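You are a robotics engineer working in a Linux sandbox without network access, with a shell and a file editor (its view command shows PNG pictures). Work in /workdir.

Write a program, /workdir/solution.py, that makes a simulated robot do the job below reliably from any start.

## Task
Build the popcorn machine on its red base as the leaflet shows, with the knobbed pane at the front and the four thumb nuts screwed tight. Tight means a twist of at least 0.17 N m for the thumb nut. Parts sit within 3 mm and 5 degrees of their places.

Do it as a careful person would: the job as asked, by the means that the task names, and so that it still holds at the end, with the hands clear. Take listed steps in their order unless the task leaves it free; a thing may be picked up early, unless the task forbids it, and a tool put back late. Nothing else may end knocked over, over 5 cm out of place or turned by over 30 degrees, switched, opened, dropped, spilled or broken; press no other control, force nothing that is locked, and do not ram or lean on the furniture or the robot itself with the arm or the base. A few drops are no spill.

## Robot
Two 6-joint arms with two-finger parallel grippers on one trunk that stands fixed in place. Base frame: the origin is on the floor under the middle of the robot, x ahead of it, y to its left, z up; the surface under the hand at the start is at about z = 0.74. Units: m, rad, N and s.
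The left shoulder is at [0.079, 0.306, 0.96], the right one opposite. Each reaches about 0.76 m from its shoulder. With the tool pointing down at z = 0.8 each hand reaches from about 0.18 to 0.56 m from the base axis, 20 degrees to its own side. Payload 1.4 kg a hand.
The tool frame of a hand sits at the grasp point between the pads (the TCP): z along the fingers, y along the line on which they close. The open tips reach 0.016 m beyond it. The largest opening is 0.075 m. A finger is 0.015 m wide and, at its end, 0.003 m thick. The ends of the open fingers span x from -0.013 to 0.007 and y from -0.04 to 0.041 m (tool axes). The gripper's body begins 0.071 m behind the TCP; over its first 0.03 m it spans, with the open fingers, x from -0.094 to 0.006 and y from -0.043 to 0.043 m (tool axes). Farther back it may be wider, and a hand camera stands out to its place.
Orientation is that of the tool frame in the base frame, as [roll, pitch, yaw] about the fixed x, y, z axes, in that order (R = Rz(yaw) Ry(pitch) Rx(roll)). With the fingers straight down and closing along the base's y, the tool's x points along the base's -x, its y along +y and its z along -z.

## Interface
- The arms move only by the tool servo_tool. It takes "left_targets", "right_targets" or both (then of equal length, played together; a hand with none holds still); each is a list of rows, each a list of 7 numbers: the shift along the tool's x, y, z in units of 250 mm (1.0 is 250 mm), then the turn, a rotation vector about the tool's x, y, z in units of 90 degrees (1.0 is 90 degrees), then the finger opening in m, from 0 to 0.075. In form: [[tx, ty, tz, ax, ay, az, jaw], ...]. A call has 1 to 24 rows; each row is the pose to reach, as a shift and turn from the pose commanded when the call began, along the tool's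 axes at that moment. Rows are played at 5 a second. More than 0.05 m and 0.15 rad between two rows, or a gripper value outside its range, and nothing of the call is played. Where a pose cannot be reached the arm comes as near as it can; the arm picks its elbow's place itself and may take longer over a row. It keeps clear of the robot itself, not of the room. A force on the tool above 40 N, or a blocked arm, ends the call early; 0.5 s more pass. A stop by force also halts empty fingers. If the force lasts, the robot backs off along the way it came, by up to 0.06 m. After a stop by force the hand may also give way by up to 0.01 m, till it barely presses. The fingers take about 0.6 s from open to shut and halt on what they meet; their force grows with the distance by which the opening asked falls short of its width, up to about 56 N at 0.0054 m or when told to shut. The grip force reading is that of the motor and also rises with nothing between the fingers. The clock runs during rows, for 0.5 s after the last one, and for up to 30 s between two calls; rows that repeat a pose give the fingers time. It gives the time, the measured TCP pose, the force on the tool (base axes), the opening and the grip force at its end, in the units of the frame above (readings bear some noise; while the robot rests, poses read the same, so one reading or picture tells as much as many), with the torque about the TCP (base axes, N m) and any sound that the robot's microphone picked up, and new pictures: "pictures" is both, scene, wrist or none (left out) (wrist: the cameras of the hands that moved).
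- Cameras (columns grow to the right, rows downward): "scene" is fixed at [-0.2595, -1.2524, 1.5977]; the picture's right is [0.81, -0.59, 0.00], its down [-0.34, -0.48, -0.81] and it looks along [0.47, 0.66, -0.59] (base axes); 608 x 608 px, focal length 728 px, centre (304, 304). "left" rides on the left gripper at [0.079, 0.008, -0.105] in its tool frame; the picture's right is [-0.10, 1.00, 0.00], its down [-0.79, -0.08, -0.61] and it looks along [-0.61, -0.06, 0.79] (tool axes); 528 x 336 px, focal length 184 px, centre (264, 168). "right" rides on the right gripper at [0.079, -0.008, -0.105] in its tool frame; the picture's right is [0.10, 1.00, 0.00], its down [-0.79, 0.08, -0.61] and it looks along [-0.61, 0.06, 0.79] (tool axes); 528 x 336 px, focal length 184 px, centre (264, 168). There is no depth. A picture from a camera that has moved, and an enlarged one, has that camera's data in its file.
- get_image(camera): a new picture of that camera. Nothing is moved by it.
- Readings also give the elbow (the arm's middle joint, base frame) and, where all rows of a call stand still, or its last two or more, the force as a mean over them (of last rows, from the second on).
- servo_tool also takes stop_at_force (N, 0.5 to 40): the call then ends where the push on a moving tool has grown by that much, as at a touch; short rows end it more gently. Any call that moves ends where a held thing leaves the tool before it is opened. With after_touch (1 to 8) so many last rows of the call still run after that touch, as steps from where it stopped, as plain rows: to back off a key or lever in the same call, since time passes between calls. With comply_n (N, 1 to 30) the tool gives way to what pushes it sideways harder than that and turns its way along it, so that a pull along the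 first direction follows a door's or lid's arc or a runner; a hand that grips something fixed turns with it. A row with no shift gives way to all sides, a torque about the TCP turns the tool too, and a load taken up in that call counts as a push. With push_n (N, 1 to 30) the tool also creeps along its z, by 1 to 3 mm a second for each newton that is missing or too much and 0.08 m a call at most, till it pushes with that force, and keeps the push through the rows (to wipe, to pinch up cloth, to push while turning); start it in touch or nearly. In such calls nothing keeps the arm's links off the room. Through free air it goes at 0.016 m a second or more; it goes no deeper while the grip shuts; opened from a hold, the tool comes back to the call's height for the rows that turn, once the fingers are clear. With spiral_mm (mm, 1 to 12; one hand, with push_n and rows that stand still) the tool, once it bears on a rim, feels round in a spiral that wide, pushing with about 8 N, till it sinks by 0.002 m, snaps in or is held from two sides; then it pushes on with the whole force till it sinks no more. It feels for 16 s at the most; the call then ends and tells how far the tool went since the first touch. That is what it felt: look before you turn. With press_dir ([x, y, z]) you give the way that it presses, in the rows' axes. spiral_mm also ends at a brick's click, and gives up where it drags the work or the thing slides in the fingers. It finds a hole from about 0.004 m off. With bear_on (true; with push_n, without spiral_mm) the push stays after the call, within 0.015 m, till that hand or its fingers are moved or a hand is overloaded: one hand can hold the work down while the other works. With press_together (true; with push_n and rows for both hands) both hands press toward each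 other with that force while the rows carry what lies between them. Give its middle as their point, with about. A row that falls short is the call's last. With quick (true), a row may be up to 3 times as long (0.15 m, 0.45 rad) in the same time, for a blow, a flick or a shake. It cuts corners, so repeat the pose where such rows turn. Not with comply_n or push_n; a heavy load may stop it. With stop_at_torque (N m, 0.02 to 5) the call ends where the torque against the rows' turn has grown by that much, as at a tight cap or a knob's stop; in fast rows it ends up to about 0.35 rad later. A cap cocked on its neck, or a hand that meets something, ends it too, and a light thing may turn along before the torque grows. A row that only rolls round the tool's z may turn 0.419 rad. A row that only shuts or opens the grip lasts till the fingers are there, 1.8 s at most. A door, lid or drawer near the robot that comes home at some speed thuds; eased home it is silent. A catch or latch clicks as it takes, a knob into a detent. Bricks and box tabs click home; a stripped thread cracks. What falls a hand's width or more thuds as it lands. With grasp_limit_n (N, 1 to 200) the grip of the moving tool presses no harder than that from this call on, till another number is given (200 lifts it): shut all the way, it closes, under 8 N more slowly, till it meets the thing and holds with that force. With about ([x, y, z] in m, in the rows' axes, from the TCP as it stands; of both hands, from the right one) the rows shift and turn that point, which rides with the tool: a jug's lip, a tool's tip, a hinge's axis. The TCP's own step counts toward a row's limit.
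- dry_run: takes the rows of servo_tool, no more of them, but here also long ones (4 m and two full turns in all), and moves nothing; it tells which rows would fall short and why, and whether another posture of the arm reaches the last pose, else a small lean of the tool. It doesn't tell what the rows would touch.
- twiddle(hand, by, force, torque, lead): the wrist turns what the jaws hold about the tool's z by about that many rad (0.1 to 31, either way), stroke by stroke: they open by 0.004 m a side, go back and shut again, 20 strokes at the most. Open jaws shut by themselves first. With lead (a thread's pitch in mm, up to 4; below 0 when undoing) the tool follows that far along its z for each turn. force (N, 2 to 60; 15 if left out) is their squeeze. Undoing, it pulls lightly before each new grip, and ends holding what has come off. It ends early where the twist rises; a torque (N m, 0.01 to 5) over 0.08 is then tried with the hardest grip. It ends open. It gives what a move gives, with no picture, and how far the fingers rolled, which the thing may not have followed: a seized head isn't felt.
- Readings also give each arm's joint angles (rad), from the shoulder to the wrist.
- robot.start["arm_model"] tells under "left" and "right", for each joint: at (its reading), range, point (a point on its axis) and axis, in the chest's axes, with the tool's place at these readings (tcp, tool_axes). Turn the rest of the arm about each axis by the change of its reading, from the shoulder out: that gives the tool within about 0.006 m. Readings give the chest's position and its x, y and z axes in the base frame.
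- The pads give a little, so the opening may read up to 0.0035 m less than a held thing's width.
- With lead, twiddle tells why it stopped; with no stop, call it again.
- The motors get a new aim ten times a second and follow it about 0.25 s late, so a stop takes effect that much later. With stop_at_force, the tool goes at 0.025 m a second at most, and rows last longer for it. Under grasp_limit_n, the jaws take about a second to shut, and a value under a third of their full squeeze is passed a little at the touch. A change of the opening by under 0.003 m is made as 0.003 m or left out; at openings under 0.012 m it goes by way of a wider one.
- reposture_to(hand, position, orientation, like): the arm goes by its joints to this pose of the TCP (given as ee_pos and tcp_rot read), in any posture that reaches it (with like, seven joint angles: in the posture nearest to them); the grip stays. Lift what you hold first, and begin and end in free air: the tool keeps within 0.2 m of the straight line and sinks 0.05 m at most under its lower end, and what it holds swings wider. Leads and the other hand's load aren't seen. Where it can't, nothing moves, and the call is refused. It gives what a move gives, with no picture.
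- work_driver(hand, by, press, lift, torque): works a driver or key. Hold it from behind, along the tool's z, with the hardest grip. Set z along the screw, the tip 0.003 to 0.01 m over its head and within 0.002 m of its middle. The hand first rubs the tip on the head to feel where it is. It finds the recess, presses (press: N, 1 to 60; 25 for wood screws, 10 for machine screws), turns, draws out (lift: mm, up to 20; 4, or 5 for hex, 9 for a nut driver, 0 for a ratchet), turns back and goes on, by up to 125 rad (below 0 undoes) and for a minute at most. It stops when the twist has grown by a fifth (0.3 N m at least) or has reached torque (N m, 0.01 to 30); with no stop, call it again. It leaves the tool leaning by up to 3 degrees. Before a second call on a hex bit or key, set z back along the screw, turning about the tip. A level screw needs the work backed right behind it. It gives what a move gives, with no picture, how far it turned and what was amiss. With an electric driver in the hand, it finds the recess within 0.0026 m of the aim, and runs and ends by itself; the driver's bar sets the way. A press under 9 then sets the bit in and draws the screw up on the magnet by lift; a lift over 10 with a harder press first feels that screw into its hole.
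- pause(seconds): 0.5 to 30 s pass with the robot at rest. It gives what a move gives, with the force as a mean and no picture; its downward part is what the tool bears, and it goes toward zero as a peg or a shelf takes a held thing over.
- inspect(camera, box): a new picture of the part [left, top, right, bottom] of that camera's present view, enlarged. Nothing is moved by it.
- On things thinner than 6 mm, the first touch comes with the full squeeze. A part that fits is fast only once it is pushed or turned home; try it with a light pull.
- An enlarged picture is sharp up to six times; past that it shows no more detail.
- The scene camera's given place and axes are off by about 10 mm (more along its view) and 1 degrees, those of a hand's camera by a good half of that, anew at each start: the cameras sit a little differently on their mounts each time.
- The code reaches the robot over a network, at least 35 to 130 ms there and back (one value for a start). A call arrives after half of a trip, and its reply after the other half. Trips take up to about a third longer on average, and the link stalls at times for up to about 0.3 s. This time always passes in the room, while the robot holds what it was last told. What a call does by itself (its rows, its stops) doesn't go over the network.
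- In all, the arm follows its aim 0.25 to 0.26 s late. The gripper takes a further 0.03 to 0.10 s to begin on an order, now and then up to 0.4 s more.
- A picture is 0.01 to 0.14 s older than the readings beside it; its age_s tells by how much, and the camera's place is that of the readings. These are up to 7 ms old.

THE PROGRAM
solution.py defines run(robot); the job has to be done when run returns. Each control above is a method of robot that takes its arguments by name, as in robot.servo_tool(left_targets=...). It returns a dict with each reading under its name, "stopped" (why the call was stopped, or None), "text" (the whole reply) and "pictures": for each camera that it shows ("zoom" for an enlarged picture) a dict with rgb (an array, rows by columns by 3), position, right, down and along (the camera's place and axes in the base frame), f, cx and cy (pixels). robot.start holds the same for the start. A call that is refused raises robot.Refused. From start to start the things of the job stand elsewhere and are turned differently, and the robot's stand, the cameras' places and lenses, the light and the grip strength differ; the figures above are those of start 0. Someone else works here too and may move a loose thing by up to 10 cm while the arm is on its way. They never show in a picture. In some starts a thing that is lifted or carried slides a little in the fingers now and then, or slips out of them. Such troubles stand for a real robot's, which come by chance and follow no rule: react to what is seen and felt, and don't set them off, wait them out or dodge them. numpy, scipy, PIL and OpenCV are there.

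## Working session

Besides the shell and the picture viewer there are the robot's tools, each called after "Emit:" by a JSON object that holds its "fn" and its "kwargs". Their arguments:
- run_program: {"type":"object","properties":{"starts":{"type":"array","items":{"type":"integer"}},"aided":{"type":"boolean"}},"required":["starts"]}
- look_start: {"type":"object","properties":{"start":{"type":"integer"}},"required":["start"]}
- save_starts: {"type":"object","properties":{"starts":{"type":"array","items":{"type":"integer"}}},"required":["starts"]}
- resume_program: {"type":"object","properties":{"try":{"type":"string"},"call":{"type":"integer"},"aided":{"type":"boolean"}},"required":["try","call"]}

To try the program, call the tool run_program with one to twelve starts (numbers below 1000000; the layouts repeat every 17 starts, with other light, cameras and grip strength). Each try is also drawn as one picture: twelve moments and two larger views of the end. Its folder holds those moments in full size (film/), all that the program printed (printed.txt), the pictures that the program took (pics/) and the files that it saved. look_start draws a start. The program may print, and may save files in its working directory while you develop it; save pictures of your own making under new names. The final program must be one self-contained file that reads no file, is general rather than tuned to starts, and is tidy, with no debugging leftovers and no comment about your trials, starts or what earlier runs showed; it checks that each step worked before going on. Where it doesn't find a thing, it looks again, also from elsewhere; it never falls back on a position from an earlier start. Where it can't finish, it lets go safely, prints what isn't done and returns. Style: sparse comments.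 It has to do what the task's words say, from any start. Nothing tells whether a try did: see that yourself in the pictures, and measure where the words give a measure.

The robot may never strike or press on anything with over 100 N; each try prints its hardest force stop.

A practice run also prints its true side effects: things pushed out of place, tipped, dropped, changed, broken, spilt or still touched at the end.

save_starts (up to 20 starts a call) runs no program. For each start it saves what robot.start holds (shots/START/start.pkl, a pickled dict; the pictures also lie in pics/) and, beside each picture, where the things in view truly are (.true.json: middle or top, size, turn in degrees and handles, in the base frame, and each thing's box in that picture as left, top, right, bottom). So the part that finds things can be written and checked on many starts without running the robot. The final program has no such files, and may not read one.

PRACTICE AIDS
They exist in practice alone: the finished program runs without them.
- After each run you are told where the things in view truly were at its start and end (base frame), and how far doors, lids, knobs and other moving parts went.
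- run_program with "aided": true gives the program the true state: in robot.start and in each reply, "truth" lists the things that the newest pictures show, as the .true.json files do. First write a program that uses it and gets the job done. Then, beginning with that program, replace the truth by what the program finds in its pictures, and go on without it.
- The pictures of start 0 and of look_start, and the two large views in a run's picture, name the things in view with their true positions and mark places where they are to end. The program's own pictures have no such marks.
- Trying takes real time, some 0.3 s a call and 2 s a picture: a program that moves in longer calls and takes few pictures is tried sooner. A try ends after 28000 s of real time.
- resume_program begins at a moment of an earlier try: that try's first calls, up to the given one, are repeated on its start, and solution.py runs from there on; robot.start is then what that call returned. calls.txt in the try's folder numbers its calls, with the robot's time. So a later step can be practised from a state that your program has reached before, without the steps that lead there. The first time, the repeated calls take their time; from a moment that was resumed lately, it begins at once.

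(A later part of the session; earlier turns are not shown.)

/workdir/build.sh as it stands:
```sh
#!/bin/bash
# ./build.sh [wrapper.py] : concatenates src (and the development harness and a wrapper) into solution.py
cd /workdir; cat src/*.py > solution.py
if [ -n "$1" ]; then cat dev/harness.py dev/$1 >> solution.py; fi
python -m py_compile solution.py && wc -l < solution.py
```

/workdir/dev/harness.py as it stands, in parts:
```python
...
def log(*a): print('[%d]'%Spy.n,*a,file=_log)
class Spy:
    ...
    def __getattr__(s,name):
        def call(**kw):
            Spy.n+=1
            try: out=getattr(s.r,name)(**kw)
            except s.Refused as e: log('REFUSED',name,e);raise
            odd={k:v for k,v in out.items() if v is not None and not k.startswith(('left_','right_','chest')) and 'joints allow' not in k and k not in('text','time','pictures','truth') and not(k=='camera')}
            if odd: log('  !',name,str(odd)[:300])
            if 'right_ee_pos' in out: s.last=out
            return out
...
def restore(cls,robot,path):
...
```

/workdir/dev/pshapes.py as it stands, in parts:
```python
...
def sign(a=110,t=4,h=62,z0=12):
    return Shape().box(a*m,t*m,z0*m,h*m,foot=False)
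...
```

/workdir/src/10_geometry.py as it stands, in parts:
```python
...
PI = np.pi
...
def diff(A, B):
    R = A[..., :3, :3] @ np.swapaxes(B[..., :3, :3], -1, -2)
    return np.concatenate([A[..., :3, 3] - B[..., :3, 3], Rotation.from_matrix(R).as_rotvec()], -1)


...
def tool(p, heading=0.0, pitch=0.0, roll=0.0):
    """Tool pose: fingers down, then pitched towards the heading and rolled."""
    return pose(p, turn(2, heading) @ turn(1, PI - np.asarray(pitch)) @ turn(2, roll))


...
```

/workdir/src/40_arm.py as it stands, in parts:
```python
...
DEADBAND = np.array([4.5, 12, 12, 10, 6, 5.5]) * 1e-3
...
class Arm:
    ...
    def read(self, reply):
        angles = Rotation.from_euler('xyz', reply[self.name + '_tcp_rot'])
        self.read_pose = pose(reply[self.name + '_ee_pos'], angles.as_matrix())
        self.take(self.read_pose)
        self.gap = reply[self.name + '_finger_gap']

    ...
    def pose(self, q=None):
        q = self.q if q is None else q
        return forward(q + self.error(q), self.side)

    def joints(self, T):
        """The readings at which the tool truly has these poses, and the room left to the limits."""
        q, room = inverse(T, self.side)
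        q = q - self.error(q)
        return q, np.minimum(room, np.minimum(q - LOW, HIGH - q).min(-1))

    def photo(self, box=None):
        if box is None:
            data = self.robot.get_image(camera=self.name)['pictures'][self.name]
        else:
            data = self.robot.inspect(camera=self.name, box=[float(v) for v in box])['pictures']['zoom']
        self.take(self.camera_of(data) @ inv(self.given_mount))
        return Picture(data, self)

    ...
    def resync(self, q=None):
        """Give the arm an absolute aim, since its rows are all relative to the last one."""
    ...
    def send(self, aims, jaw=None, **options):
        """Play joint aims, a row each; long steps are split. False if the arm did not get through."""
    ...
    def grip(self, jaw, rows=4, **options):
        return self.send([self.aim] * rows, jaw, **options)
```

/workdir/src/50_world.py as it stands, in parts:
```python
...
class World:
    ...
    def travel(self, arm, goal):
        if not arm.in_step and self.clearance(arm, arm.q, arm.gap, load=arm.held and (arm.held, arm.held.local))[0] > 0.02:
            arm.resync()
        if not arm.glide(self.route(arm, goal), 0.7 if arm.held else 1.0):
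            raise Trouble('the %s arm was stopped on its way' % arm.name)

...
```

View /workdir/start0/pics/000_scene.png

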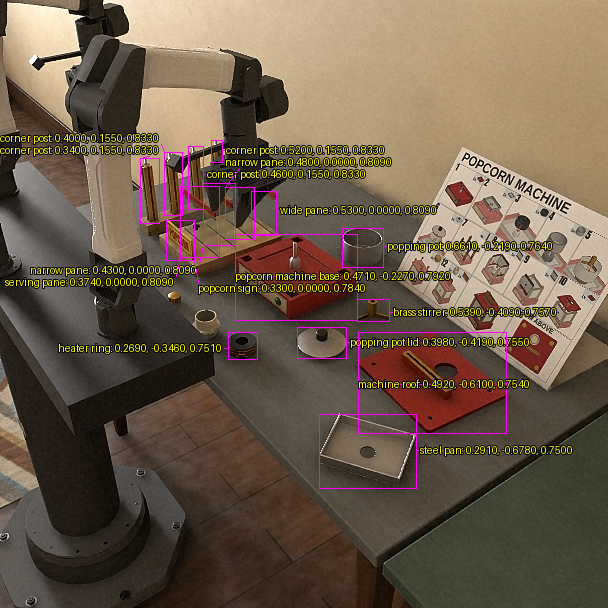

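View /workdir/tmp/a.png

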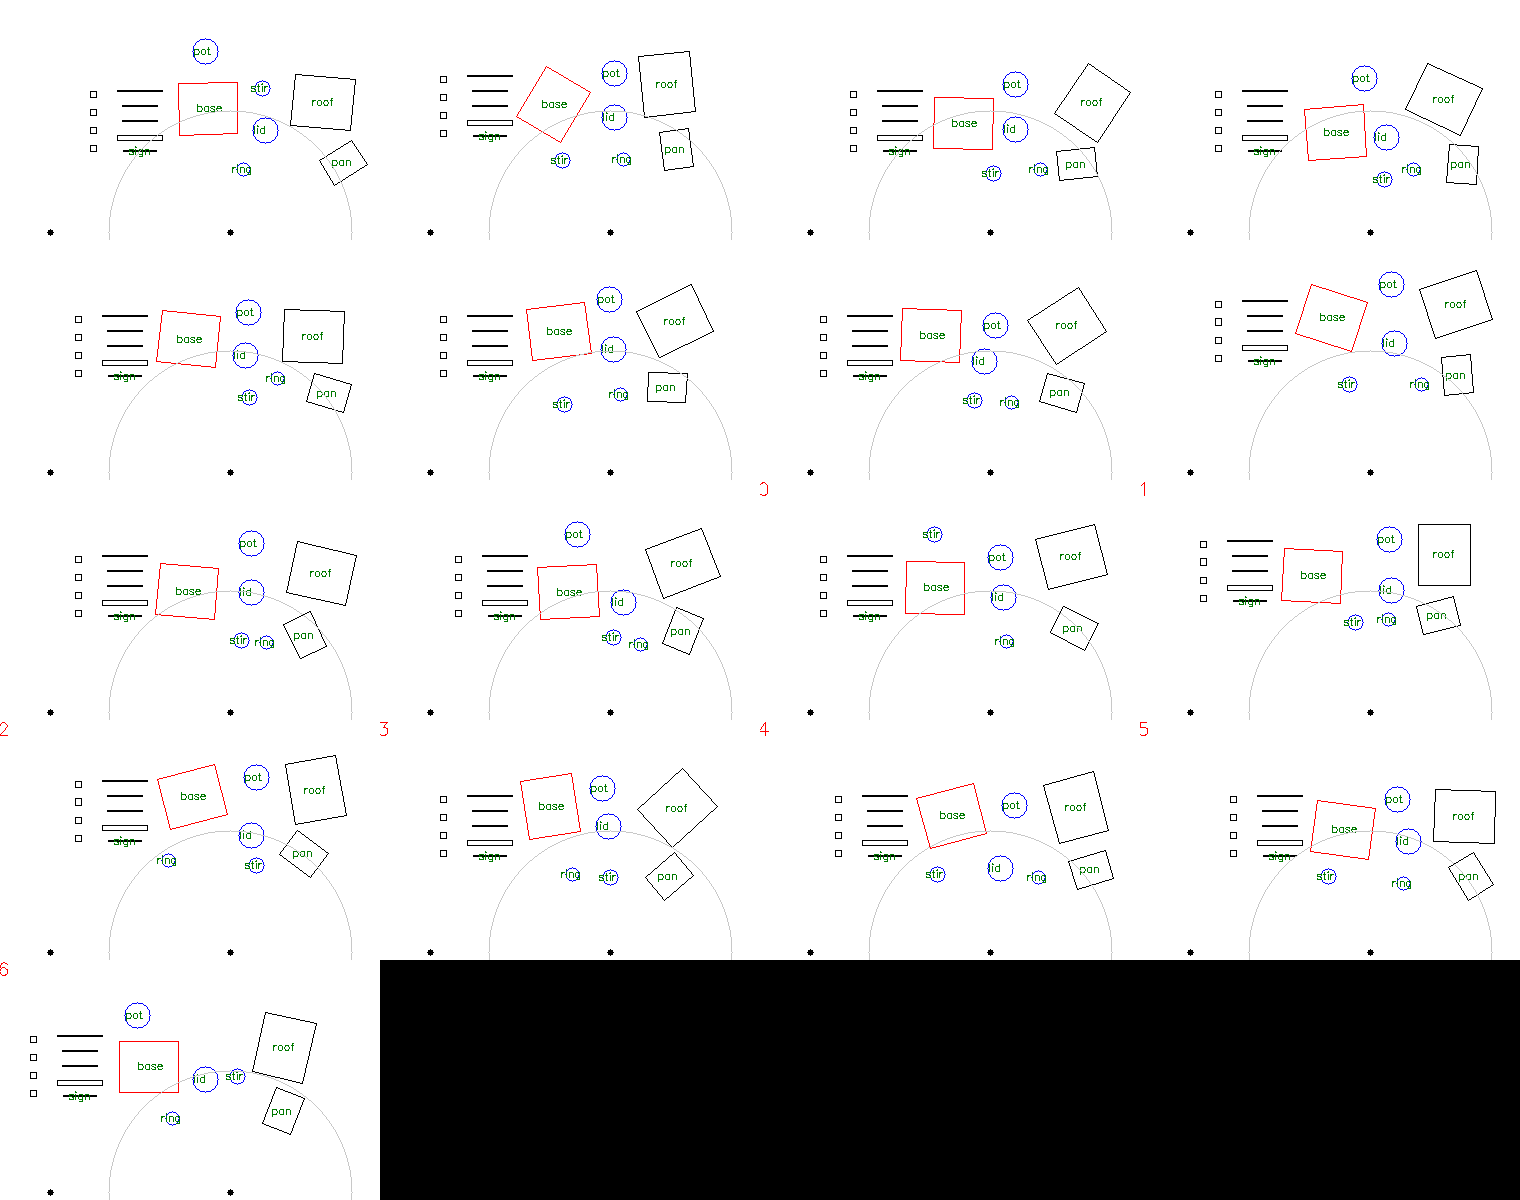

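```bash
cd /workdir; sed -i "s/and 'joints allow' not in k and/and 'joints allow' not in k and 'it has an f' not in k+str(v) and/" dev/harness.py
cat > dev/w_pos.py <<'E'
def run(robot):
    robot=Spy(robot);job=restore(Scene,robot,'/workdir/runs/013_start7/cp_learn.pkl');arm=job.right
    arm.grip(0.02)
    for p,h,pi in (((.42,-.33,.93),0.2,.2),((.57,-.25,.97),.1,.9),((.38,-.3,1.06),.8,.7)):
        T=tool(p,h,pi);q,room=arm.joints(T);job.travel(arm,q)
        up=arm.joints(pose(.02*Z)@T)[0]-q
        log('POSE',q,room,'up',up*1000)
        for mode,n in (('joint',4),('joint',8),('down',5)):
            s=-np.sign(up);s[[0,4,5]]=1
            back=-s*(2*DEADBAND+.008)
            if mode=='down':
                back[1:4]=up[1:4]*1.5
            aim=q+s*DEADBAND
            for it in range(5):
                if mode=='joint': rows=[aim+back]*2+list(np.linspace(aim+back,aim,n+1)[1:])
                else:
                    mid=aim+back*(0,1,1,1,0,0);rows=[aim+back]*2+[aim+back*(.5,1,1,1,.5,.5),mid]+list(np.linspace(mid,aim,n+1)[1:])
                arm.send(rows);q0=arm.q.copy();arm.photo([0,0,40,40]);miss=q-arm.q
                log(mode,n,'miss',miss*1000,'tip',diff(arm.pose(),T)[:3]*1000,'lag',(aim-arm.q)*1000,'late',np.abs(q0-arm.q).max().round(4))
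                if it<2: aim=aim+miss
                if it==3: aim=aim+s*.001
E
./build.sh w_pos.py
```

```text
1280
```

Emit:
{"fn": "resume_program", "kwargs": {"try": "013_start7", "call": 88}}

```text
start 7: the program ran to its end; ended at 227 s after 94 calls; force stops 0; side effects: none; picture: runs/014_start7/film.png
truly, at the start (base frame, m): popcorn machine base middle [0.574, -0.171, 0.792], turned -108.0 degrees; steel pan middle [0.383, -0.592, 0.75], turned 5.0 degrees; heater ring middle [0.351, -0.47, 0.751], turned -53.0 degrees; popping pot middle [0.685, -0.371, 0.764], turned -122.0 degrees; brass stirrer middle [0.353, -0.232, 0.757], turned 79.0 degrees; popping pot lid middle [0.488, -0.381, 0.755], turned -95.0 degrees; corner post middle [0.44, 0.205, 0.833], turned -90.0 degrees; corner post middle [0.5, 0.205, 0.833], turned -90.0 degrees; corner post middle [0.56, 0.205, 0.833], turned -90.0 degrees; corner post middle [0.62, 0.205, 0.833], turned -90.0 degrees; wide pane middle [0.63, 0.05, 0.809], turned -90.0 degrees; narrow pane middle [0.58, 0.05, 0.809], turned -90.0 degrees; narrow pane middle [0.53, 0.05, 0.809], turned -90.0 degrees; serving pane middle [0.474, 0.05, 0.809], turned -90.0 degrees; machine roof middle [0.618, -0.587, 0.754], turned 108.0 degrees; popcorn sign middle [0.43, 0.05, 0.784], turned -90.0 degrees
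truly, at the end (base frame, m): popcorn machine base middle [0.574, -0.171, 0.792], turned -108.0 degrees; steel pan middle [0.383, -0.592, 0.75], turned 5.0 degrees; heater ring middle [0.351, -0.47, 0.751], turned -53.0 degrees; popping pot middle [0.685, -0.371, 0.764], turned -122.0 degrees; brass stirrer middle [0.353, -0.232, 0.757], turned 79.0 degrees; popping pot lid middle [0.488, -0.381, 0.755], turned -95.0 degrees; corner post middle [0.44, 0.205, 0.833], turned -90.0 degrees; corner post middle [0.5, 0.205, 0.833], turned -90.0 degrees; corner post middle [0.56, 0.205, 0.833], turned -90.0 degrees; corner post middle [0.62, 0.205, 0.833], turned -90.0 degrees; wide pane middle [0.63, 0.05, 0.809], turned -90.0 degrees; narrow pane middle [0.58, 0.05, 0.809], turned -90.0 degrees; narrow pane middle [0.53, 0.05, 0.809], turned -90.0 degrees; serving pane middle [0.474, 0.05, 0.809], turned -90.0 degrees; machine roof middle [0.618, -0.587, 0.754], turned 108.0 degrees; popcorn sign middle [0.43, 0.05, 0.784], turned -90.0 degrees
```

```bash
cd /workdir; cat runs/014_start7/log.txt | cut -c1-200
```

```text
[90] POSE [-0.1  0.3  1.6  1.  -0.1 -0.3] 0.5368600124493994 up [  0.   -7.8 -69.3  77.    0.    0. ]
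[92] joint 4 miss [-3.7  1.2 -6.9  9.2 -4.   0.4] tip [ 0.3  0.6 -1.3] lag [ 0.8 13.2  5.1 -0.8  2.   5.9] late 0.0012
[94] joint 4 miss [ 3.7 -0.3  0.3 -1.8  4.7  1.4] tip [-0.5 -0.6 -0.1] lag [ 4.6 12.8  5.4 -2.6  6.6  7.4] late 0.0014
[96] joint 4 miss [ 3.   0.3 -6.5  2.3  3.9  2.6] tip [-1.3 -0.5 -1.6] lag [ 7.6 13.1 -1.1 -0.3 10.5  9.9] late 0.0015
[98] joint 4 miss [ 3.2  0.1 -2.1 -0.2  1.8  1.6] tip [-0.7 -0.9 -0.5] lag [ 7.8 13.   3.3 -2.8  8.4  9. ] late 0.0008
[100] joint 4 miss [ 2.8 -4.2 -0.2 -1.4 -1.5  2.2] tip [-0.7 -1.3 -1.5] lag [ 8.4  9.6  6.1 -5.   6.2 10.5] late 0.0039
[102] joint 8 miss [ 0.1 -0.8 -4.6  8.   1.1  3.3] tip [ 0.6 -0.  -1.4] lag [ 4.6 11.2  7.4 -2.   7.1  8.8] late 0.0015
[104] joint 8 miss [ 5.   1.7 -3.9  0.1  3.5  1.1] tip [-1.2 -1.2 -0.5] lag [ 9.6 12.9  3.5 -1.9 10.6  9.8] late 0.0019
[106] joint 8 miss [-5.1  1.9 -1.5 -0.4 -4.8 -1.9] tip [-0.5  1.1  0.2] lag [ 4.6 14.8  2.  -2.3  5.8  8. ] late 0.0015
[108] joint 8 miss [-7.2 -0.7  1.7 -0.5 -8.1 -2.2] tip [0.4 1.3 0.2] lag [ 2.5 12.2  5.3 -2.3  2.5  7.6] late 0.002
[110] joint 8 miss [-7.  -5.4 -3.   1.6 -9.7 -6.8] tip [-0.7  1.2 -2.6] lag [ 3.7  8.5  1.5 -1.2  2.   4. ] late 0.0007
[112] down 5 miss [-2.3 -6.2  0.9  2.6 -2.  -0.7] tip [ 0.7  0.5 -1.9] lag [ 2.2  5.8 12.9 -7.4  4.   4.8] late 0.0023
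[114] down 5 miss [  4.8  -3.8 -10.    1.3   2.5   6.5] tip [-2.7 -1.4 -3.9] lag [ 7.   2.   2.9 -6.1  6.5 11.3] late 0.0022
[116] down 5 miss [1.4 2.2 1.1 1.3 3.1 0.2] tip [ 0.6 -0.   1. ] lag [ 8.4  4.2  4.1 -4.8  9.6 11.6] late 0.0023
[118] down 5 miss [-2.5  1.  16.6 -5.3 -0.4 -6.1] tip [3.2 0.9 4.5] lag [  4.5   3.   19.6 -11.4   6.1   5.2] late 0.0011
[120] down 5 miss [-3.4  2.3  3.8 -2.3 -3.3 -5.3] tip [0.5 0.9 1.7] lag [ 4.6  5.3  7.7 -9.4  4.2  7. ] late 0.0017
[121] POSE [ 0.1  0.3  1.7  0.2 -0.  -0. ] 1.0573814797881553 up [  0.  -14.1 -61.9  75.9   0.    0. ]
[123] joint 4 miss [-0.6 -3.4 -9.6 11.6 -1.5  2.4] tip [-0.2 -0.1 -3.8] lag [3.9 8.6 2.4 1.6 4.5 7.9] late 0.0026
[125] joint 4 miss [ 4.  -0.2  9.3 -8.6  2.4  3.9] tip [ 0.8 -1.7  2.2] lag [ 7.9  8.4 11.6 -7.   6.9 11.8] late 0.0074
[127] joint 4 miss [-1.5 -0.1 -2.8  4.7 -3.2 -1.7] tip [ 0.1  0.3 -0.5] lag [ 6.4  8.3  8.9 -2.3  3.7 10.1] late 0.0023
[129] joint 4 miss [-1.8  2.3 -3.4 -0.  -3.9 -3.9] tip [-0.9  0.3 -0.4] lag [ 6.1 10.6  8.2 -7.   3.   7.9] late 0.0051
[131] joint 4 miss [-3.  -0.2  3.5 -1.  -2.2 -4.4] tip [0.5 1.4 1.1] lag [ 5.9  9.2 16.1 -9.   5.7  8.4] late 0.0047
[133] joint 8 miss [ 1.1 -0.4 -3.3  5.  -1.   5.7] tip [ 0.2 -1.  -0.8] lag [ 5.6 11.6  8.7 -5.   5.  11.2] late 0.0049
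[135] joint 8 miss [ 0.9 -1.2  1.1  2.  -1.8 -1.7] tip [ 0.7 -0.6  0.1] lag [ 6.5 10.4  9.9 -3.   3.2  9.5] late 0.0025
[137] joint 8 miss [-5.3 -2.  -3.  -0.6 -1.6 -2.8] tip [-1.1  2.5 -2.4] lag [ 1.2  8.4  6.8 -3.6  1.6  6.7] late 0.0032
[139] joint 8 miss [-0.6 -2.1 -1.6  0.4  2.4  0.1] tip [-0.4  0.6 -1.7] lag [ 5.9  8.3  8.2 -2.6  5.6  9.6] late 0.0062
[141] joint 8 miss [-0.2 -2.4  2.2 -1.6  3.4 -1.6] tip [ 0.1  0.7 -0.6] lag [ 7.3  9.  13.1 -5.6  7.7  8.9] late 0.0042
[143] down 5 miss [ 0.1 -2.3 -3.3  2.4 -0.7  4.3] tip [-0.3 -0.4 -2.1] lag [ 4.6  9.7  8.7 -7.6  5.3  9.8] late 0.0042
[145] down 5 miss [ 0.9 -1.6 -2.5  2.7  3.5 -2.4] tip [-0.1  0.2 -1.4] lag [ 5.5  8.1  6.2 -4.8  8.9  7.3] late 0.0059
[147] down 5 miss [-1.4 -2.2  5.1 -2.6 -4.5  0.2] tip [0.7 0.  0.5] lag [ 4.2  5.9 11.4 -7.4  4.4  7.6] late 0.0046
[149] down 5 miss [-2.9 -2.1  3.  -2.4 -7.4  4.3] tip [ 0.2  0.1 -0.3] lag [ 2.6  6.   9.2 -7.2  1.5 11.7] late 0.002
[151] down 5 miss [  0.1  -2.4  11.1 -14.4  -3.   -0.2] tip [ 0.  -0.5  1. ] lag [  6.6   6.7  18.3 -20.2   6.9   8.1] late 0.0038
[152] POSE [-0.2 -0.1  1.6  1.1 -0.6 -0.9] 0.39722802857264927 up [   0.    21.3 -102.    80.8    0.     0. ]
[154] joint 4 miss [ 4.4  3.1 -5.6  4.2  3.3  1.3] tip [-0.3 -0.9 -0.4] lag [ 8.9 -8.9  6.4 -5.8  9.3  6.8] late 0.0016
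[156] joint 4 miss [-5.9  0.8  0.7 -0.3 -4.4 -1.5] tip [-0.1  1.2  0.2] lag [ 3.  -8.1  7.1 -6.1  5.   5.3] late 0.002
[158] joint 4 miss [ 3.   3.  -7.   6.6  3.9  1.9] tip [ 0.1 -0.4 -0.7] lag [ 6.  -5.1  0.1  0.5  8.9  7.2] late 0.0007
[160] joint 4 miss [ 3.3 -4.7  3.8 -4.5  4.5  6.3] tip [ 0.3 -0.5 -0.3] lag [  6.3 -12.8  11.  -10.6   9.5  11.5] late 0.0025
[162] joint 4 miss [ 3.  -5.4  4.2 -5.7  4.1  2.9] tip [ 0.  -0.4 -0.5] lag [  7.  -14.5  12.4 -12.8  10.1   9.2] late 0.0025
[164] joint 8 miss [ 2.6  5.8 -9.1  6.6  2.1  2.6] tip [-0.5 -0.4 -0.6] lag [ 7.1 -6.2  2.9 -3.4  8.1  8.1] late 0.0017
[166] joint 8 miss [  1.5  -8.9  11.5 -10.3   1.7   2.1] tip [ 0.5 -0.4  0.4] lag [  8.6 -15.1  14.4 -13.7   9.8  10.2] late 0.0007
[168] joint 8 miss [-2.5  3.  -5.   8.1 -1.2 -5.2] tip [ 0.5  0.7 -0.2] lag [  6.  -12.2   9.4  -5.5   8.7   5. ] late 0.0021
[170] joint 8 miss [-0.4 -0.9 -0.2  4.2 -3.1 -0.9] tip [ 0.9 -0.5 -0.2] lag [  8.1 -16.   14.2  -9.5   6.7   9.2] late 0.0036
[172] joint 8 miss [-5.5  6.4 -7.6  7.  -7.1 -3.3] tip [-0.5  0.8 -0.5] lag [ 4.1 -9.8  7.8 -7.7  3.7  7.8] late 0.0018
[174] down 5 miss [-2.  -0.3 -3.5  2.9 -3.9  2.3] tip [ 0.1 -0.1 -1.3] lag [  2.5 -12.3   8.5  -7.1   2.1   7.8] late 0.002
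[176] down 5 miss [ 1.1  0.5  1.7 -0.1  2.6 -3. ] tip [0.1 0.1 0.8] lag [  3.6 -11.8  10.2  -7.2   4.7   4.7] late 0.0019
[178] down 5 miss [ 1.9  2.7 -3.2  2.1  2.5  1.6] tip [-0.3 -0.2  0. ] lag [ 5.5 -9.1  7.  -5.1  7.2  6.4] late 0.0019
[180] down 5 miss [ 4.1 -1.6  3.5 -5.4  3.2  3.5] tip [-0.4 -0.8  0.4] lag [  7.7 -13.4  13.8 -12.6   7.9   8.3] late 0.0011
[182] down 5 miss [ 0.8  6.1 -3.5  2.8  2.3  4.2] tip [-0.4  0.1  1. ] lag [ 5.4 -6.7  7.7 -5.4  8.  10. ] late 0.0014
```

```bash
cd /workdir; cat > dev/w_pos.py <<'E'
def run(robot):
    robot=Spy(robot);job=restore(Scene,robot,'/workdir/runs/013_start7/cp_learn.pkl');arm=job.right
    global LASH
    LASH=LASH*0
    arm.grip(0.02)
    T=tool((.57,-.25,.97),.1,.9);q,room=arm.joints(T);job.travel(arm,q)
    s=np.array([1,1,1,-1,1,1]);aim=q+s*DEADBAND;back=-s*(2*DEADBAND+.008)
    def show(tag): log(tag,'q',(arm.q-q)*1000,'tip',diff(arm.pose(),T)*1000)
    def shot(tag): arm.photo([0,0,40,40]);show(tag)
    for it in range(3):
        arm.send([aim+back]*2+list(np.linspace(aim+back,aim,5)[1:]));show('reply');
        if it==0: log(robot.last['right_ee_pos'],robot.last['right_tcp_rot'],robot.last['right_joint angles'])
        shot('photo')
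        for k in range(2): arm.read(robot.pause(seconds=1));shot('pause')
        for k in range(4): arm.send([aim]);shot('same1')
        for k in range(2): arm.send([aim]*10);shot('same10')
    for it in range(6):
        arm.send([aim+back]*2+list(np.linspace(aim+back,aim,5)[1:])+[aim]*4);show('reply');shot('long')
    for it in range(6):
        arm.send([aim+back]*3);arm.resync(aim);show('reply');shot('reposture')
E
./build.sh w_pos.py
```

```text
1279
```

Emit:
{"fn": "resume_program", "kwargs": {"try": "013_start7", "call": 88}}

```text
start 7: the program ran to its end; ended at 189 s after 86 calls; force stops 0; side effects: none; picture: runs/015_start7/film.png
truly, at the start (base frame, m): popcorn machine base middle [0.574, -0.171, 0.792], turned -108.0 degrees; steel pan middle [0.383, -0.592, 0.75], turned 5.0 degrees; heater ring middle [0.351, -0.47, 0.751], turned -53.0 degrees; popping pot middle [0.685, -0.371, 0.764], turned -122.0 degrees; brass stirrer middle [0.353, -0.232, 0.757], turned 79.0 degrees; popping pot lid middle [0.488, -0.381, 0.755], turned -95.0 degrees; corner post middle [0.44, 0.205, 0.833], turned -90.0 degrees; corner post middle [0.5, 0.205, 0.833], turned -90.0 degrees; corner post middle [0.56, 0.205, 0.833], turned -90.0 degrees; corner post middle [0.62, 0.205, 0.833], turned -90.0 degrees; wide pane middle [0.63, 0.05, 0.809], turned -90.0 degrees; narrow pane middle [0.58, 0.05, 0.809], turned -90.0 degrees; narrow pane middle [0.53, 0.05, 0.809], turned -90.0 degrees; serving pane middle [0.474, 0.05, 0.809], turned -90.0 degrees; machine roof middle [0.618, -0.587, 0.754], turned 108.0 degrees; popcorn sign middle [0.43, 0.05, 0.784], turned -90.0 degrees
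truly, at the end (base frame, m): popcorn machine base middle [0.574, -0.171, 0.792], turned -108.0 degrees; steel pan middle [0.383, -0.592, 0.75], turned 5.0 degrees; heater ring middle [0.351, -0.47, 0.751], turned -53.0 degrees; popping pot middle [0.685, -0.371, 0.764], turned -122.0 degrees; brass stirrer middle [0.353, -0.232, 0.757], turned 79.0 degrees; popping pot lid middle [0.488, -0.381, 0.755], turned -95.0 degrees; corner post middle [0.44, 0.205, 0.833], turned -90.0 degrees; corner post middle [0.5, 0.205, 0.833], turned -90.0 degrees; corner post middle [0.56, 0.205, 0.833], turned -90.0 degrees; corner post middle [0.62, 0.205, 0.833], turned -90.0 degrees; wide pane middle [0.63, 0.05, 0.809], turned -90.0 degrees; narrow pane middle [0.58, 0.05, 0.809], turned -90.0 degrees; narrow pane middle [0.53, 0.05, 0.809], turned -90.0 degrees; serving pane middle [0.474, 0.05, 0.809], turned -90.0 degrees; machine roof middle [0.618, -0.587, 0.754], turned 108.0 degrees; popcorn sign middle [0.43, 0.05, 0.784], turned -90.0 degrees
```

```bash
cd /workdir; cat runs/015_start7/log.txt | cut -c1-200
```

```text
[91] reply q [-3.   2.   2.9 -7.7 -3.  -4. ] tip [ 0.8 -1.1 -1.  -1.  -2.6  1.9]
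[91] [0.5783, -0.2411, 0.9788] [3.14, 0.944, -2.995] [0.105, 0.333, 0.0, 1.695, 0.169, 1.536, -0.024]
[92] photo q [-1.6  4.3 -0.2 -7.2 -0.8 -4. ] tip [ 1.4 -0.8 -1.  -2.4 -3.   1.4]
[94] pause q [-1.6  4.7  0.  -6.8 -0.6 -4.1] tip [ 1.3 -0.8 -1.3 -2.6 -2.1  1.4]
[96] pause q [-1.3  4.7  0.7 -7.1 -0.6 -3.9] tip [ 1.2 -0.7 -1.5 -2.6 -1.7  1.5]
[98] same1 q [-1.3  4.9  0.3 -6.7 -0.6 -4. ] tip [ 1.2 -0.6 -1.6 -2.6 -1.4  1.6]
[100] same1 q [-1.3  5.3  1.  -7.5 -1.1 -4.1] tip [ 1.2 -0.6 -1.9 -2.5 -1.2  2. ]
[102] same1 q [-1.1  5.5  1.1 -7.6 -0.9 -4. ] tip [ 1.2 -0.5 -2.  -2.5 -1.   2.1]
[104] same1 q [-1.1  5.7  0.9 -7.4 -1.  -4.1] tip [ 1.2 -0.5 -2.  -2.6 -0.8  2.2]
[106] same10 q [-0.9  5.9  1.3 -7.4 -0.9 -3.9] tip [ 1.1 -0.4 -2.3 -2.5 -0.2  2.3]
[108] same10 q [-0.8  6.1  1.8 -7.4 -1.1 -3.9] tip [ 1.  -0.3 -2.6 -2.5  0.4  2.4]
[109] reply q [  0.4   1.4   9.4 -10.6  -2.2  -2.1] tip [-0.4  0.5 -2.9 -0.3  0.4  3.4]
[110] photo q [ 0.4  4.2  5.4 -8.8 -1.5 -3.3] tip [ 0.3  0.3 -2.9 -1.8  1.   3.5]
[112] pause q [ 0.4  4.1  5.9 -8.8 -1.7 -3.4] tip [ 0.2  0.3 -3.1 -1.8  1.3  3.7]
[114] pause q [ 0.7  4.1  6.2 -8.8 -1.5 -3.3] tip [ 0.1  0.4 -3.2 -1.9  1.7  3.8]
[116] same1 q [ 0.6  4.2  6.  -8.5 -1.5 -3.3] tip [ 0.1  0.4 -3.2 -1.8  1.9  3.9]
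[118] same1 q [ 0.6  4.4  6.2 -8.7 -1.6 -3.3] tip [ 0.1  0.5 -3.4 -1.8  2.   3.9]
[120] same1 q [ 0.9  4.3  6.8 -8.9 -1.4 -3.2] tip [-0.1  0.6 -3.5 -1.9  2.2  4. ]
[122] same1 q [ 0.9  4.4  6.6 -8.7 -1.4 -3.2] tip [-0.1  0.6 -3.5 -1.9  2.4  4. ]
[124] same10 q [ 1.6  4.8  6.  -8.1 -0.7 -2.6] tip [-0.   0.8 -3.6 -1.9  2.7  3.8]
[126] same10 q [ 1.6  4.9  6.6 -8.3 -0.8 -2.6] tip [-0.1  0.8 -3.8 -1.9  3.2  3.9]
[127] reply q [ 0.9  0.7  2.5 -4.1  1.3 -4.7] tip [ 0.1  0.  -0.8 -4.4 -1.   2.8]
[128] photo q [ 1.2  2.7 -1.  -2.6  1.3 -5.7] tip [ 0.7  0.2 -0.6 -5.2 -1.2  3.6]
[130] pause q [ 1.5  2.7 -0.8 -2.4  1.5 -5.6] tip [ 0.6  0.3 -0.7 -5.3 -0.7  3.7]
[132] pause q [ 1.7  2.8 -0.2 -2.7  1.6 -5.5] tip [ 0.5  0.4 -1.  -5.3 -0.3  3.8]
[134] same1 q [ 1.7  2.9 -0.4 -2.4  1.6 -5.5] tip [ 0.5  0.4 -1.  -5.3 -0.1  3.8]
[136] same1 q [ 1.7  3.1 -0.3 -2.5  1.6 -5.5] tip [ 0.5  0.4 -1.1 -5.3  0.1  3.9]
[138] same1 q [ 1.7  3.   0.3 -2.8  1.5 -5.5] tip [ 0.4  0.4 -1.2 -5.3  0.3  3.9]
[140] same1 q [ 2.   2.7  1.5 -3.3  2.1 -5. ] tip [ 0.2  0.5 -1.5 -5.4  0.6  3.5]
[142] same10 q [ 2.   2.9  2.3 -3.7  2.  -5.1] tip [ 0.1  0.5 -1.8 -5.4  1.2  3.6]
[144] same10 q [ 2.3  3.2  2.7 -3.8  2.1 -5. ] tip [-0.   0.6 -2.1 -5.4  1.8  3.7]
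[145] reply q [  0.7   0.9   9.7 -10.4  -0.8   0.4] tip [-0.5  0.5 -2.8  0.7  0.5  1. ]
[146] long q [  0.7   3.4   6.7 -10.2  -0.4  -1.4] tip [ 0.2  0.4 -2.8 -0.9  0.   1.9]
[147] reply q [ -1.9   1.3   9.5 -10.5  -3.5  -2.3] tip [-0.3 -0.5 -2.9  0.3  0.5  2.2]
[148] long q [-2.4  3.4  6.5 -9.7 -4.3 -3.4] tip [ 0.3 -0.6 -2.8 -0.   0.5  3.1]
[149] reply q [  1.8   0.1   7.5 -10.5   1.6  -2.9] tip [ 0.   0.5 -1.5 -3.  -2.9  2.4]
[150] long q [ 2.8  3.6  1.6 -7.6  3.4 -3.5] tip [ 0.9  0.8 -1.3 -4.7 -2.6  2.3]
[151] reply q [-0.9 -1.6 10.6 -8.7 -3.7 -1.7] tip [-1.  -0.  -2.2  0.9  0.6  3. ]
[152] long q [-0.4  1.7  6.5 -8.  -2.5 -2.7] tip [-0.1  0.1 -2.2 -0.6  0.3  3.2]
[153] reply q [ 0.6 -1.4 10.9 -7.4  0.3 -3.2] tip [-1.3 -0.  -2.6 -3.   2.1  2.3]
[154] long q [ 0.8  1.3  8.1 -8.   0.9 -3.7] tip [-0.5  0.1 -2.7 -3.7  1.3  2.4]
[155] reply q [ 1.8 -1.3  6.4 -6.   4.1 -1.2] tip [-0.5  0.1 -1.1 -3.4 -1.  -0.6]
[156] long q [ 2.4  1.3  2.1 -4.7  5.5 -2.1] tip [ 0.3  0.2 -0.8 -4.9 -1.5 -0.7]
[158] reply q [-0.1 -2.   3.2 -6.1  2.9  1.8] tip [ 0.3 -0.4  0.6  0.1 -4.6 -3.6]
[159] reposture q [ 0.8  0.3 -1.2 -3.4  4.2  1.2] tip [ 0.9 -0.2  0.8 -1.3 -4.1 -3.3]
[161] reply q [ 1.3 -1.3  0.8 -6.5  5.8  1. ] tip [ 0.9 -0.2  1.3 -2.1 -6.9 -3.9]
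[162] reposture q [ 1.5  1.9 -4.5 -4.1  5.9  0.4] tip [ 1.8 -0.   1.5 -2.7 -6.6 -3.4]
[164] reply q [ 0.8 -1.6  1.  -1.4  6.1  1.2] tip [ 0.  -0.5  0.5 -2.7 -2.  -4.7]
[165] reposture q [ 1.3  1.5 -4.   0.9  5.7  0.4] tip [ 0.8 -0.2  0.6 -3.1 -1.6 -3.5]
[167] reply q [-0.8 -1.5  1.4 -7.8  1.4  4.5] tip [ 1.1 -0.3  1.4  3.4 -7.3 -4.6]
[168] reposture q [ 0.   1.  -1.8 -6.   2.   3.5] tip [ 1.5 -0.   1.1  2.1 -6.3 -3.7]
[170] reply q [ -0.9  -0.6   5.  -12.3   0.6   0.3] tip [ 1.  -0.4  0.2  0.6 -7.5 -1.6]
[171] reposture q [ -0.4   1.8   2.5 -13.2   1.8  -0.5] tip [ 1.8 -0.4  0.2 -0.7 -8.8 -1.5]
[173] reply q [-0.6 -1.3  2.4 -8.   0.  -0.1] tip [ 0.8 -0.2  0.9  0.5 -6.5 -0.6]
[174] reposture q [ 0.   1.4 -1.5 -5.9  1.3 -0.9] tip [ 1.4 -0.1  0.8 -1.  -5.8 -0.4]
```

```bash
cd /workdir; cat > dev/w_pos.py <<'E'
def run(robot):
    robot=Spy(robot);job=restore(Scene,robot,'/workdir/runs/013_start7/cp_learn.pkl');arm=job.right
    global LASH
    LASH=LASH*0
    arm.grip(0.02)
    T=tool((.57,-.25,.97),.1,.9);q,room=arm.joints(T);job.travel(arm,q)
    s=np.array([1,1,1,-1,1,1]);aim=q+s*DEADBAND;back=-s*(2*DEADBAND+.008)
    def shot(tag):
        j=np.array(robot.last['right_joint angles']);j=np.array([j[0],j[1],j[3],j[4],j[5]-PI/2,j[6]])
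        arm.photo([0,0,40,40]);log(tag,'q',(arm.q-q)*1000,'lag',(arm.aim-arm.q)*1000,'joints',(j-q)*1000)
    for it in range(4):
        arm.send([aim+back]*2+list(np.linspace(aim+back,aim,5)[1:]));shot('approach')
    for k in range(14): arm.send([arm.aim+s*.0005]);shot('0.5')
    for k in range(10): arm.send([arm.aim+s*.002]);shot('2')
    for k in range(8): arm.send([arm.aim+np.array([0,1,0,0,0,0])*.003]);shot('J2')
E
./build.sh w_pos.py
```

```text
1274
```

Emit:
{"fn": "resume_program", "kwargs": {"try": "013_start7", "call": 88}}

```text
start 7: the program ran to its end; ended at 154 s after 74 calls; force stops 0; side effects: none; picture: runs/016_start7/film.png
truly, at the start (base frame, m): popcorn machine base middle [0.574, -0.171, 0.792], turned -108.0 degrees; steel pan middle [0.383, -0.592, 0.75], turned 5.0 degrees; heater ring middle [0.351, -0.47, 0.751], turned -53.0 degrees; popping pot middle [0.685, -0.371, 0.764], turned -122.0 degrees; brass stirrer middle [0.353, -0.232, 0.757], turned 79.0 degrees; popping pot lid middle [0.488, -0.381, 0.755], turned -95.0 degrees; corner post middle [0.44, 0.205, 0.833], turned -90.0 degrees; corner post middle [0.5, 0.205, 0.833], turned -90.0 degrees; corner post middle [0.56, 0.205, 0.833], turned -90.0 degrees; corner post middle [0.62, 0.205, 0.833], turned -90.0 degrees; wide pane middle [0.63, 0.05, 0.809], turned -90.0 degrees; narrow pane middle [0.58, 0.05, 0.809], turned -90.0 degrees; narrow pane middle [0.53, 0.05, 0.809], turned -90.0 degrees; serving pane middle [0.474, 0.05, 0.809], turned -90.0 degrees; machine roof middle [0.618, -0.587, 0.754], turned 108.0 degrees; popcorn sign middle [0.43, 0.05, 0.784], turned -90.0 degrees
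truly, at the end (base frame, m): popcorn machine base middle [0.574, -0.171, 0.792], turned -108.0 degrees; steel pan middle [0.383, -0.592, 0.75], turned 5.0 degrees; heater ring middle [0.351, -0.47, 0.751], turned -53.0 degrees; popping pot middle [0.685, -0.371, 0.764], turned -122.0 degrees; brass stirrer middle [0.353, -0.232, 0.757], turned 79.0 degrees; popping pot lid middle [0.488, -0.381, 0.755], turned -95.0 degrees; corner post middle [0.44, 0.205, 0.833], turned -90.0 degrees; corner post middle [0.5, 0.205, 0.833], turned -90.0 degrees; corner post middle [0.56, 0.205, 0.833], turned -90.0 degrees; corner post middle [0.62, 0.205, 0.833], turned -90.0 degrees; wide pane middle [0.63, 0.05, 0.809], turned -90.0 degrees; narrow pane middle [0.58, 0.05, 0.809], turned -90.0 degrees; narrow pane middle [0.53, 0.05, 0.809], turned -90.0 degrees; serving pane middle [0.474, 0.05, 0.809], turned -90.0 degrees; machine roof middle [0.618, -0.587, 0.754], turned 108.0 degrees; popcorn sign middle [0.43, 0.05, 0.784], turned -90.0 degrees
```

```bash
cd /workdir; cat runs/016_start7/log.txt | cut -c1-200
```

```text
[92] approach q [  0.2   2.    7.7 -10.    2.   -0.8] lag [ 4.3 10.   4.3  0.   4.   6.3] joints [ -0.7  -2.   12.1 -13.    0.5   0.2]
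[94] approach q [-1.6  1.7 -1.2  1.4 -4.6 -0.7] lag [  6.1  10.3  13.2 -11.4  10.6   6.2] joints [-1.7  0.   3.1 -1.  -5.5  0.2]
[96] approach q [ 1.7  0.9  1.  -3.7  2.3 -2.4] lag [ 2.8 11.1 11.  -6.3  3.7  7.9] joints [ 1.3  0.   5.1 -6.   1.5 -1.8]
[98] approach q [ 0.3  1.8  2.7 -4.1  0.9  0. ] lag [ 4.2 10.2  9.3 -5.9  5.1  5.5] joints [-0.7  0.   6.1 -6.   0.5  0.2]
[100] 0.5 q [ 0.   1.8  6.3 -5.9  0.1 -0.7] lag [ 5.  10.7  6.2 -4.6  6.4  6.7] joints [-0.7  0.  10.1 -8.   0.5  0.2]
[102] 0.5 q [ 0.9  1.8  6.7 -6.1  0.9  0.1] lag [ 4.6 11.2  6.3 -4.9  6.1  6.4] joints [-0.7  0.  10.1 -8.   0.5  0.2]
[104] 0.5 q [ 1.2  1.5  9.7 -9.6  0.9  0. ] lag [ 4.8 12.   3.8 -1.9  6.6  7. ] joints [  1.3   0.   13.1 -11.    0.5   0.2]
[106] 0.5 q [  1.2   1.6  11.3 -11.6   0.8  -0. ] lag [ 5.3 12.4  2.7 -0.4  7.2  7.5] joints [  1.3   0.   15.1 -13.    0.5   0.2]
[108] 0.5 q [  3.6   2.8  10.  -11.    2.8   1.5] lag [ 3.4 11.7  4.5 -1.5  5.7  6.5] joints [  3.3   0.   15.1 -13.    1.5   2.2]
[110] 0.5 q [  3.6   3.   10.1 -11.1   2.7   1.5] lag [ 3.9 12.   4.9 -1.9  6.3  7. ] joints [  3.3   0.   15.1 -13.    1.5   2.2]
[112] 0.5 q [ 6.   4.8 13.  -9.9  7.6  2.7] lag [ 2.  10.7  2.5 -3.6  1.9  6.3] joints [  5.3   3.   17.1 -11.    7.5   4.2]
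[114] 0.5 q [ 6.   4.8 12.6 -9.8  7.3  2.6] lag [ 2.5 11.2  3.4 -4.2  2.7  6.9] joints [  5.3   3.   17.1 -11.    5.5   4.2]
[116] 0.5 q [  6.    4.5  13.  -10.4   7.2   2.6] lag [ 3.  12.   3.5 -4.1  3.3  7.4] joints [  5.3   1.   17.1 -11.    7.5   4.2]
[118] 0.5 q [  7.    9.2  12.6 -10.4   8.    2.8] lag [ 2.5  7.8  4.4 -4.6  3.   7.7] joints [  6.3   7.   17.1 -11.    7.5   4.2]
[120] 0.5 q [  6.8   9.1  12.7 -10.5   7.8   2.7] lag [ 3.2  8.4  4.8 -5.   3.7  8.3] joints [  6.3   7.   17.1 -11.    7.5   4.2]
[122] 0.5 q [  7.6   9.2  13.7 -10.9   8.7   4.1] lag [ 2.9  8.8  4.3 -5.1  3.3  7.4] joints [  8.3   7.   17.1 -11.    8.5   5.2]
[124] 0.5 q [  7.6   9.1  13.9 -11.2   8.6   4. ] lag [ 3.4  9.4  4.6 -5.3  3.9  8. ] joints [  8.3   7.   17.1 -11.    8.5   5.2]
[126] 0.5 q [  7.6   9.2  13.7 -11.    8.6   4.1] lag [ 3.9  9.8  5.3 -6.   4.4  8.4] joints [  8.3   7.   17.1 -11.    8.5   5.2]
[128] 2 q [ 11.1  10.   12.3 -11.1  11.7   6.3] lag [ 2.4 11.   8.7 -7.9  3.3  8.2] joints [ 10.3   7.   17.1 -13.   10.5   7.2]
[130] 2 q [ 11.   10.2  16.8 -17.1  11.6   5.8] lag [ 4.5 12.8  6.2 -3.9  5.4 10.7] joints [ 10.3   8.   22.1 -20.   10.5   7.2]
[132] 2 q [ 15.9  16.   17.  -17.3  17.3   8.9] lag [ 1.6  9.   8.  -5.7  1.7  9.6] joints [ 15.3  14.   22.1 -20.   17.5  11.2]
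[134] 2 q [ 17.7  16.3  18.2 -18.4  19.   10.4] lag [ 1.8 10.7  8.8 -6.6  2.  10.1] joints [ 17.3  14.   22.1 -20.   17.5  11.2]
[136] 2 q [ 18.7  17.6  18.3 -19.3  19.6  10.8] lag [ 2.8 11.4 10.7 -7.7  3.4 11.7] joints [ 19.3  15.   22.1 -20.   19.5  11.2]
[138] 2 q [ 18.8  18.3  21.6 -19.4  19.   16.9] lag [ 4.7 12.7  9.4 -9.6  6.   7.6] joints [ 19.3  15.   26.1 -22.   19.5  18.2]
[140] 2 q [ 19.8  18.5  30.6 -27.4  19.4  17. ] lag [ 5.7 14.5  2.4 -3.6  7.6  9.5] joints [ 19.3  17.   33.1 -29.   19.5  18.2]
[142] 2 q [ 22.3  21.9  31.  -29.7  20.3  18.3] lag [ 5.2 13.1  4.  -3.3  8.7 10.2] joints [ 22.3  21.   34.1 -31.   19.5  19.2]
[144] 2 q [ 25.5  27.   30.2 -27.8  24.3  19.5] lag [ 4.  10.   6.8 -7.2  6.7 11. ] joints [ 26.3  24.   34.1 -31.   24.5  21.2]
[146] 2 q [ 27.   27.6  31.8 -29.4  25.1  20.8] lag [ 4.5 11.4  7.2 -7.6  7.9 11.7] joints [ 27.3  24.   36.1 -31.   24.5  21.2]
[148] J2 q [ 27.1  28.5  33.9 -32.8  25.1  20.4] lag [ 4.4 13.5  5.1 -4.2  7.9 12.1] joints [ 27.3  26.   38.1 -34.   24.5  21.2]
[150] J2 q [ 29.1  33.4  33.8 -35.8  28.4  22.6] lag [ 2.4 11.6  5.2 -1.2  4.6  9.9] joints [ 29.3  31.   38.1 -38.   28.5  23.2]
[152] J2 q [ 29.1  38.7  34.1 -36.3  28.   22.4] lag [ 2.4  9.3  4.9 -0.7  5.  10.1] joints [ 29.3  36.   38.1 -38.   28.5  23.2]
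[154] J2 q [ 29.   39.4  34.4 -37.7  27.9  22.4] lag [ 2.5 11.6  4.6  0.7  5.1 10.1] joints [ 29.3  36.   38.1 -39.   28.5  23.2]
[156] J2 q [ 29.7  45.7  34.4 -37.6  29.1  22.6] lag [1.8 8.3 4.6 0.6 3.9 9.9] joints [ 29.3  43.   38.1 -39.   28.5  23.2]
[158] J2 q [ 29.7  47.4  35.1 -38.   29.2  22.9] lag [1.8 9.6 3.9 1.  3.8 9.6] joints [ 29.3  45.   40.1 -39.   28.5  23.2]
[160] J2 q [ 31.5  54.4  33.7 -34.9  32.   24.6] lag [-0.   5.6  5.3 -2.1  1.   7.9] joints [ 31.3  52.   38.1 -38.   31.5  24.2]
[162] J2 q [ 30.8  54.2  34.  -35.1  31.2  24.1] lag [ 0.7  8.8  5.  -1.9  1.8  8.4] joints [ 31.3  52.   40.1 -38.   29.5  24.2]
```

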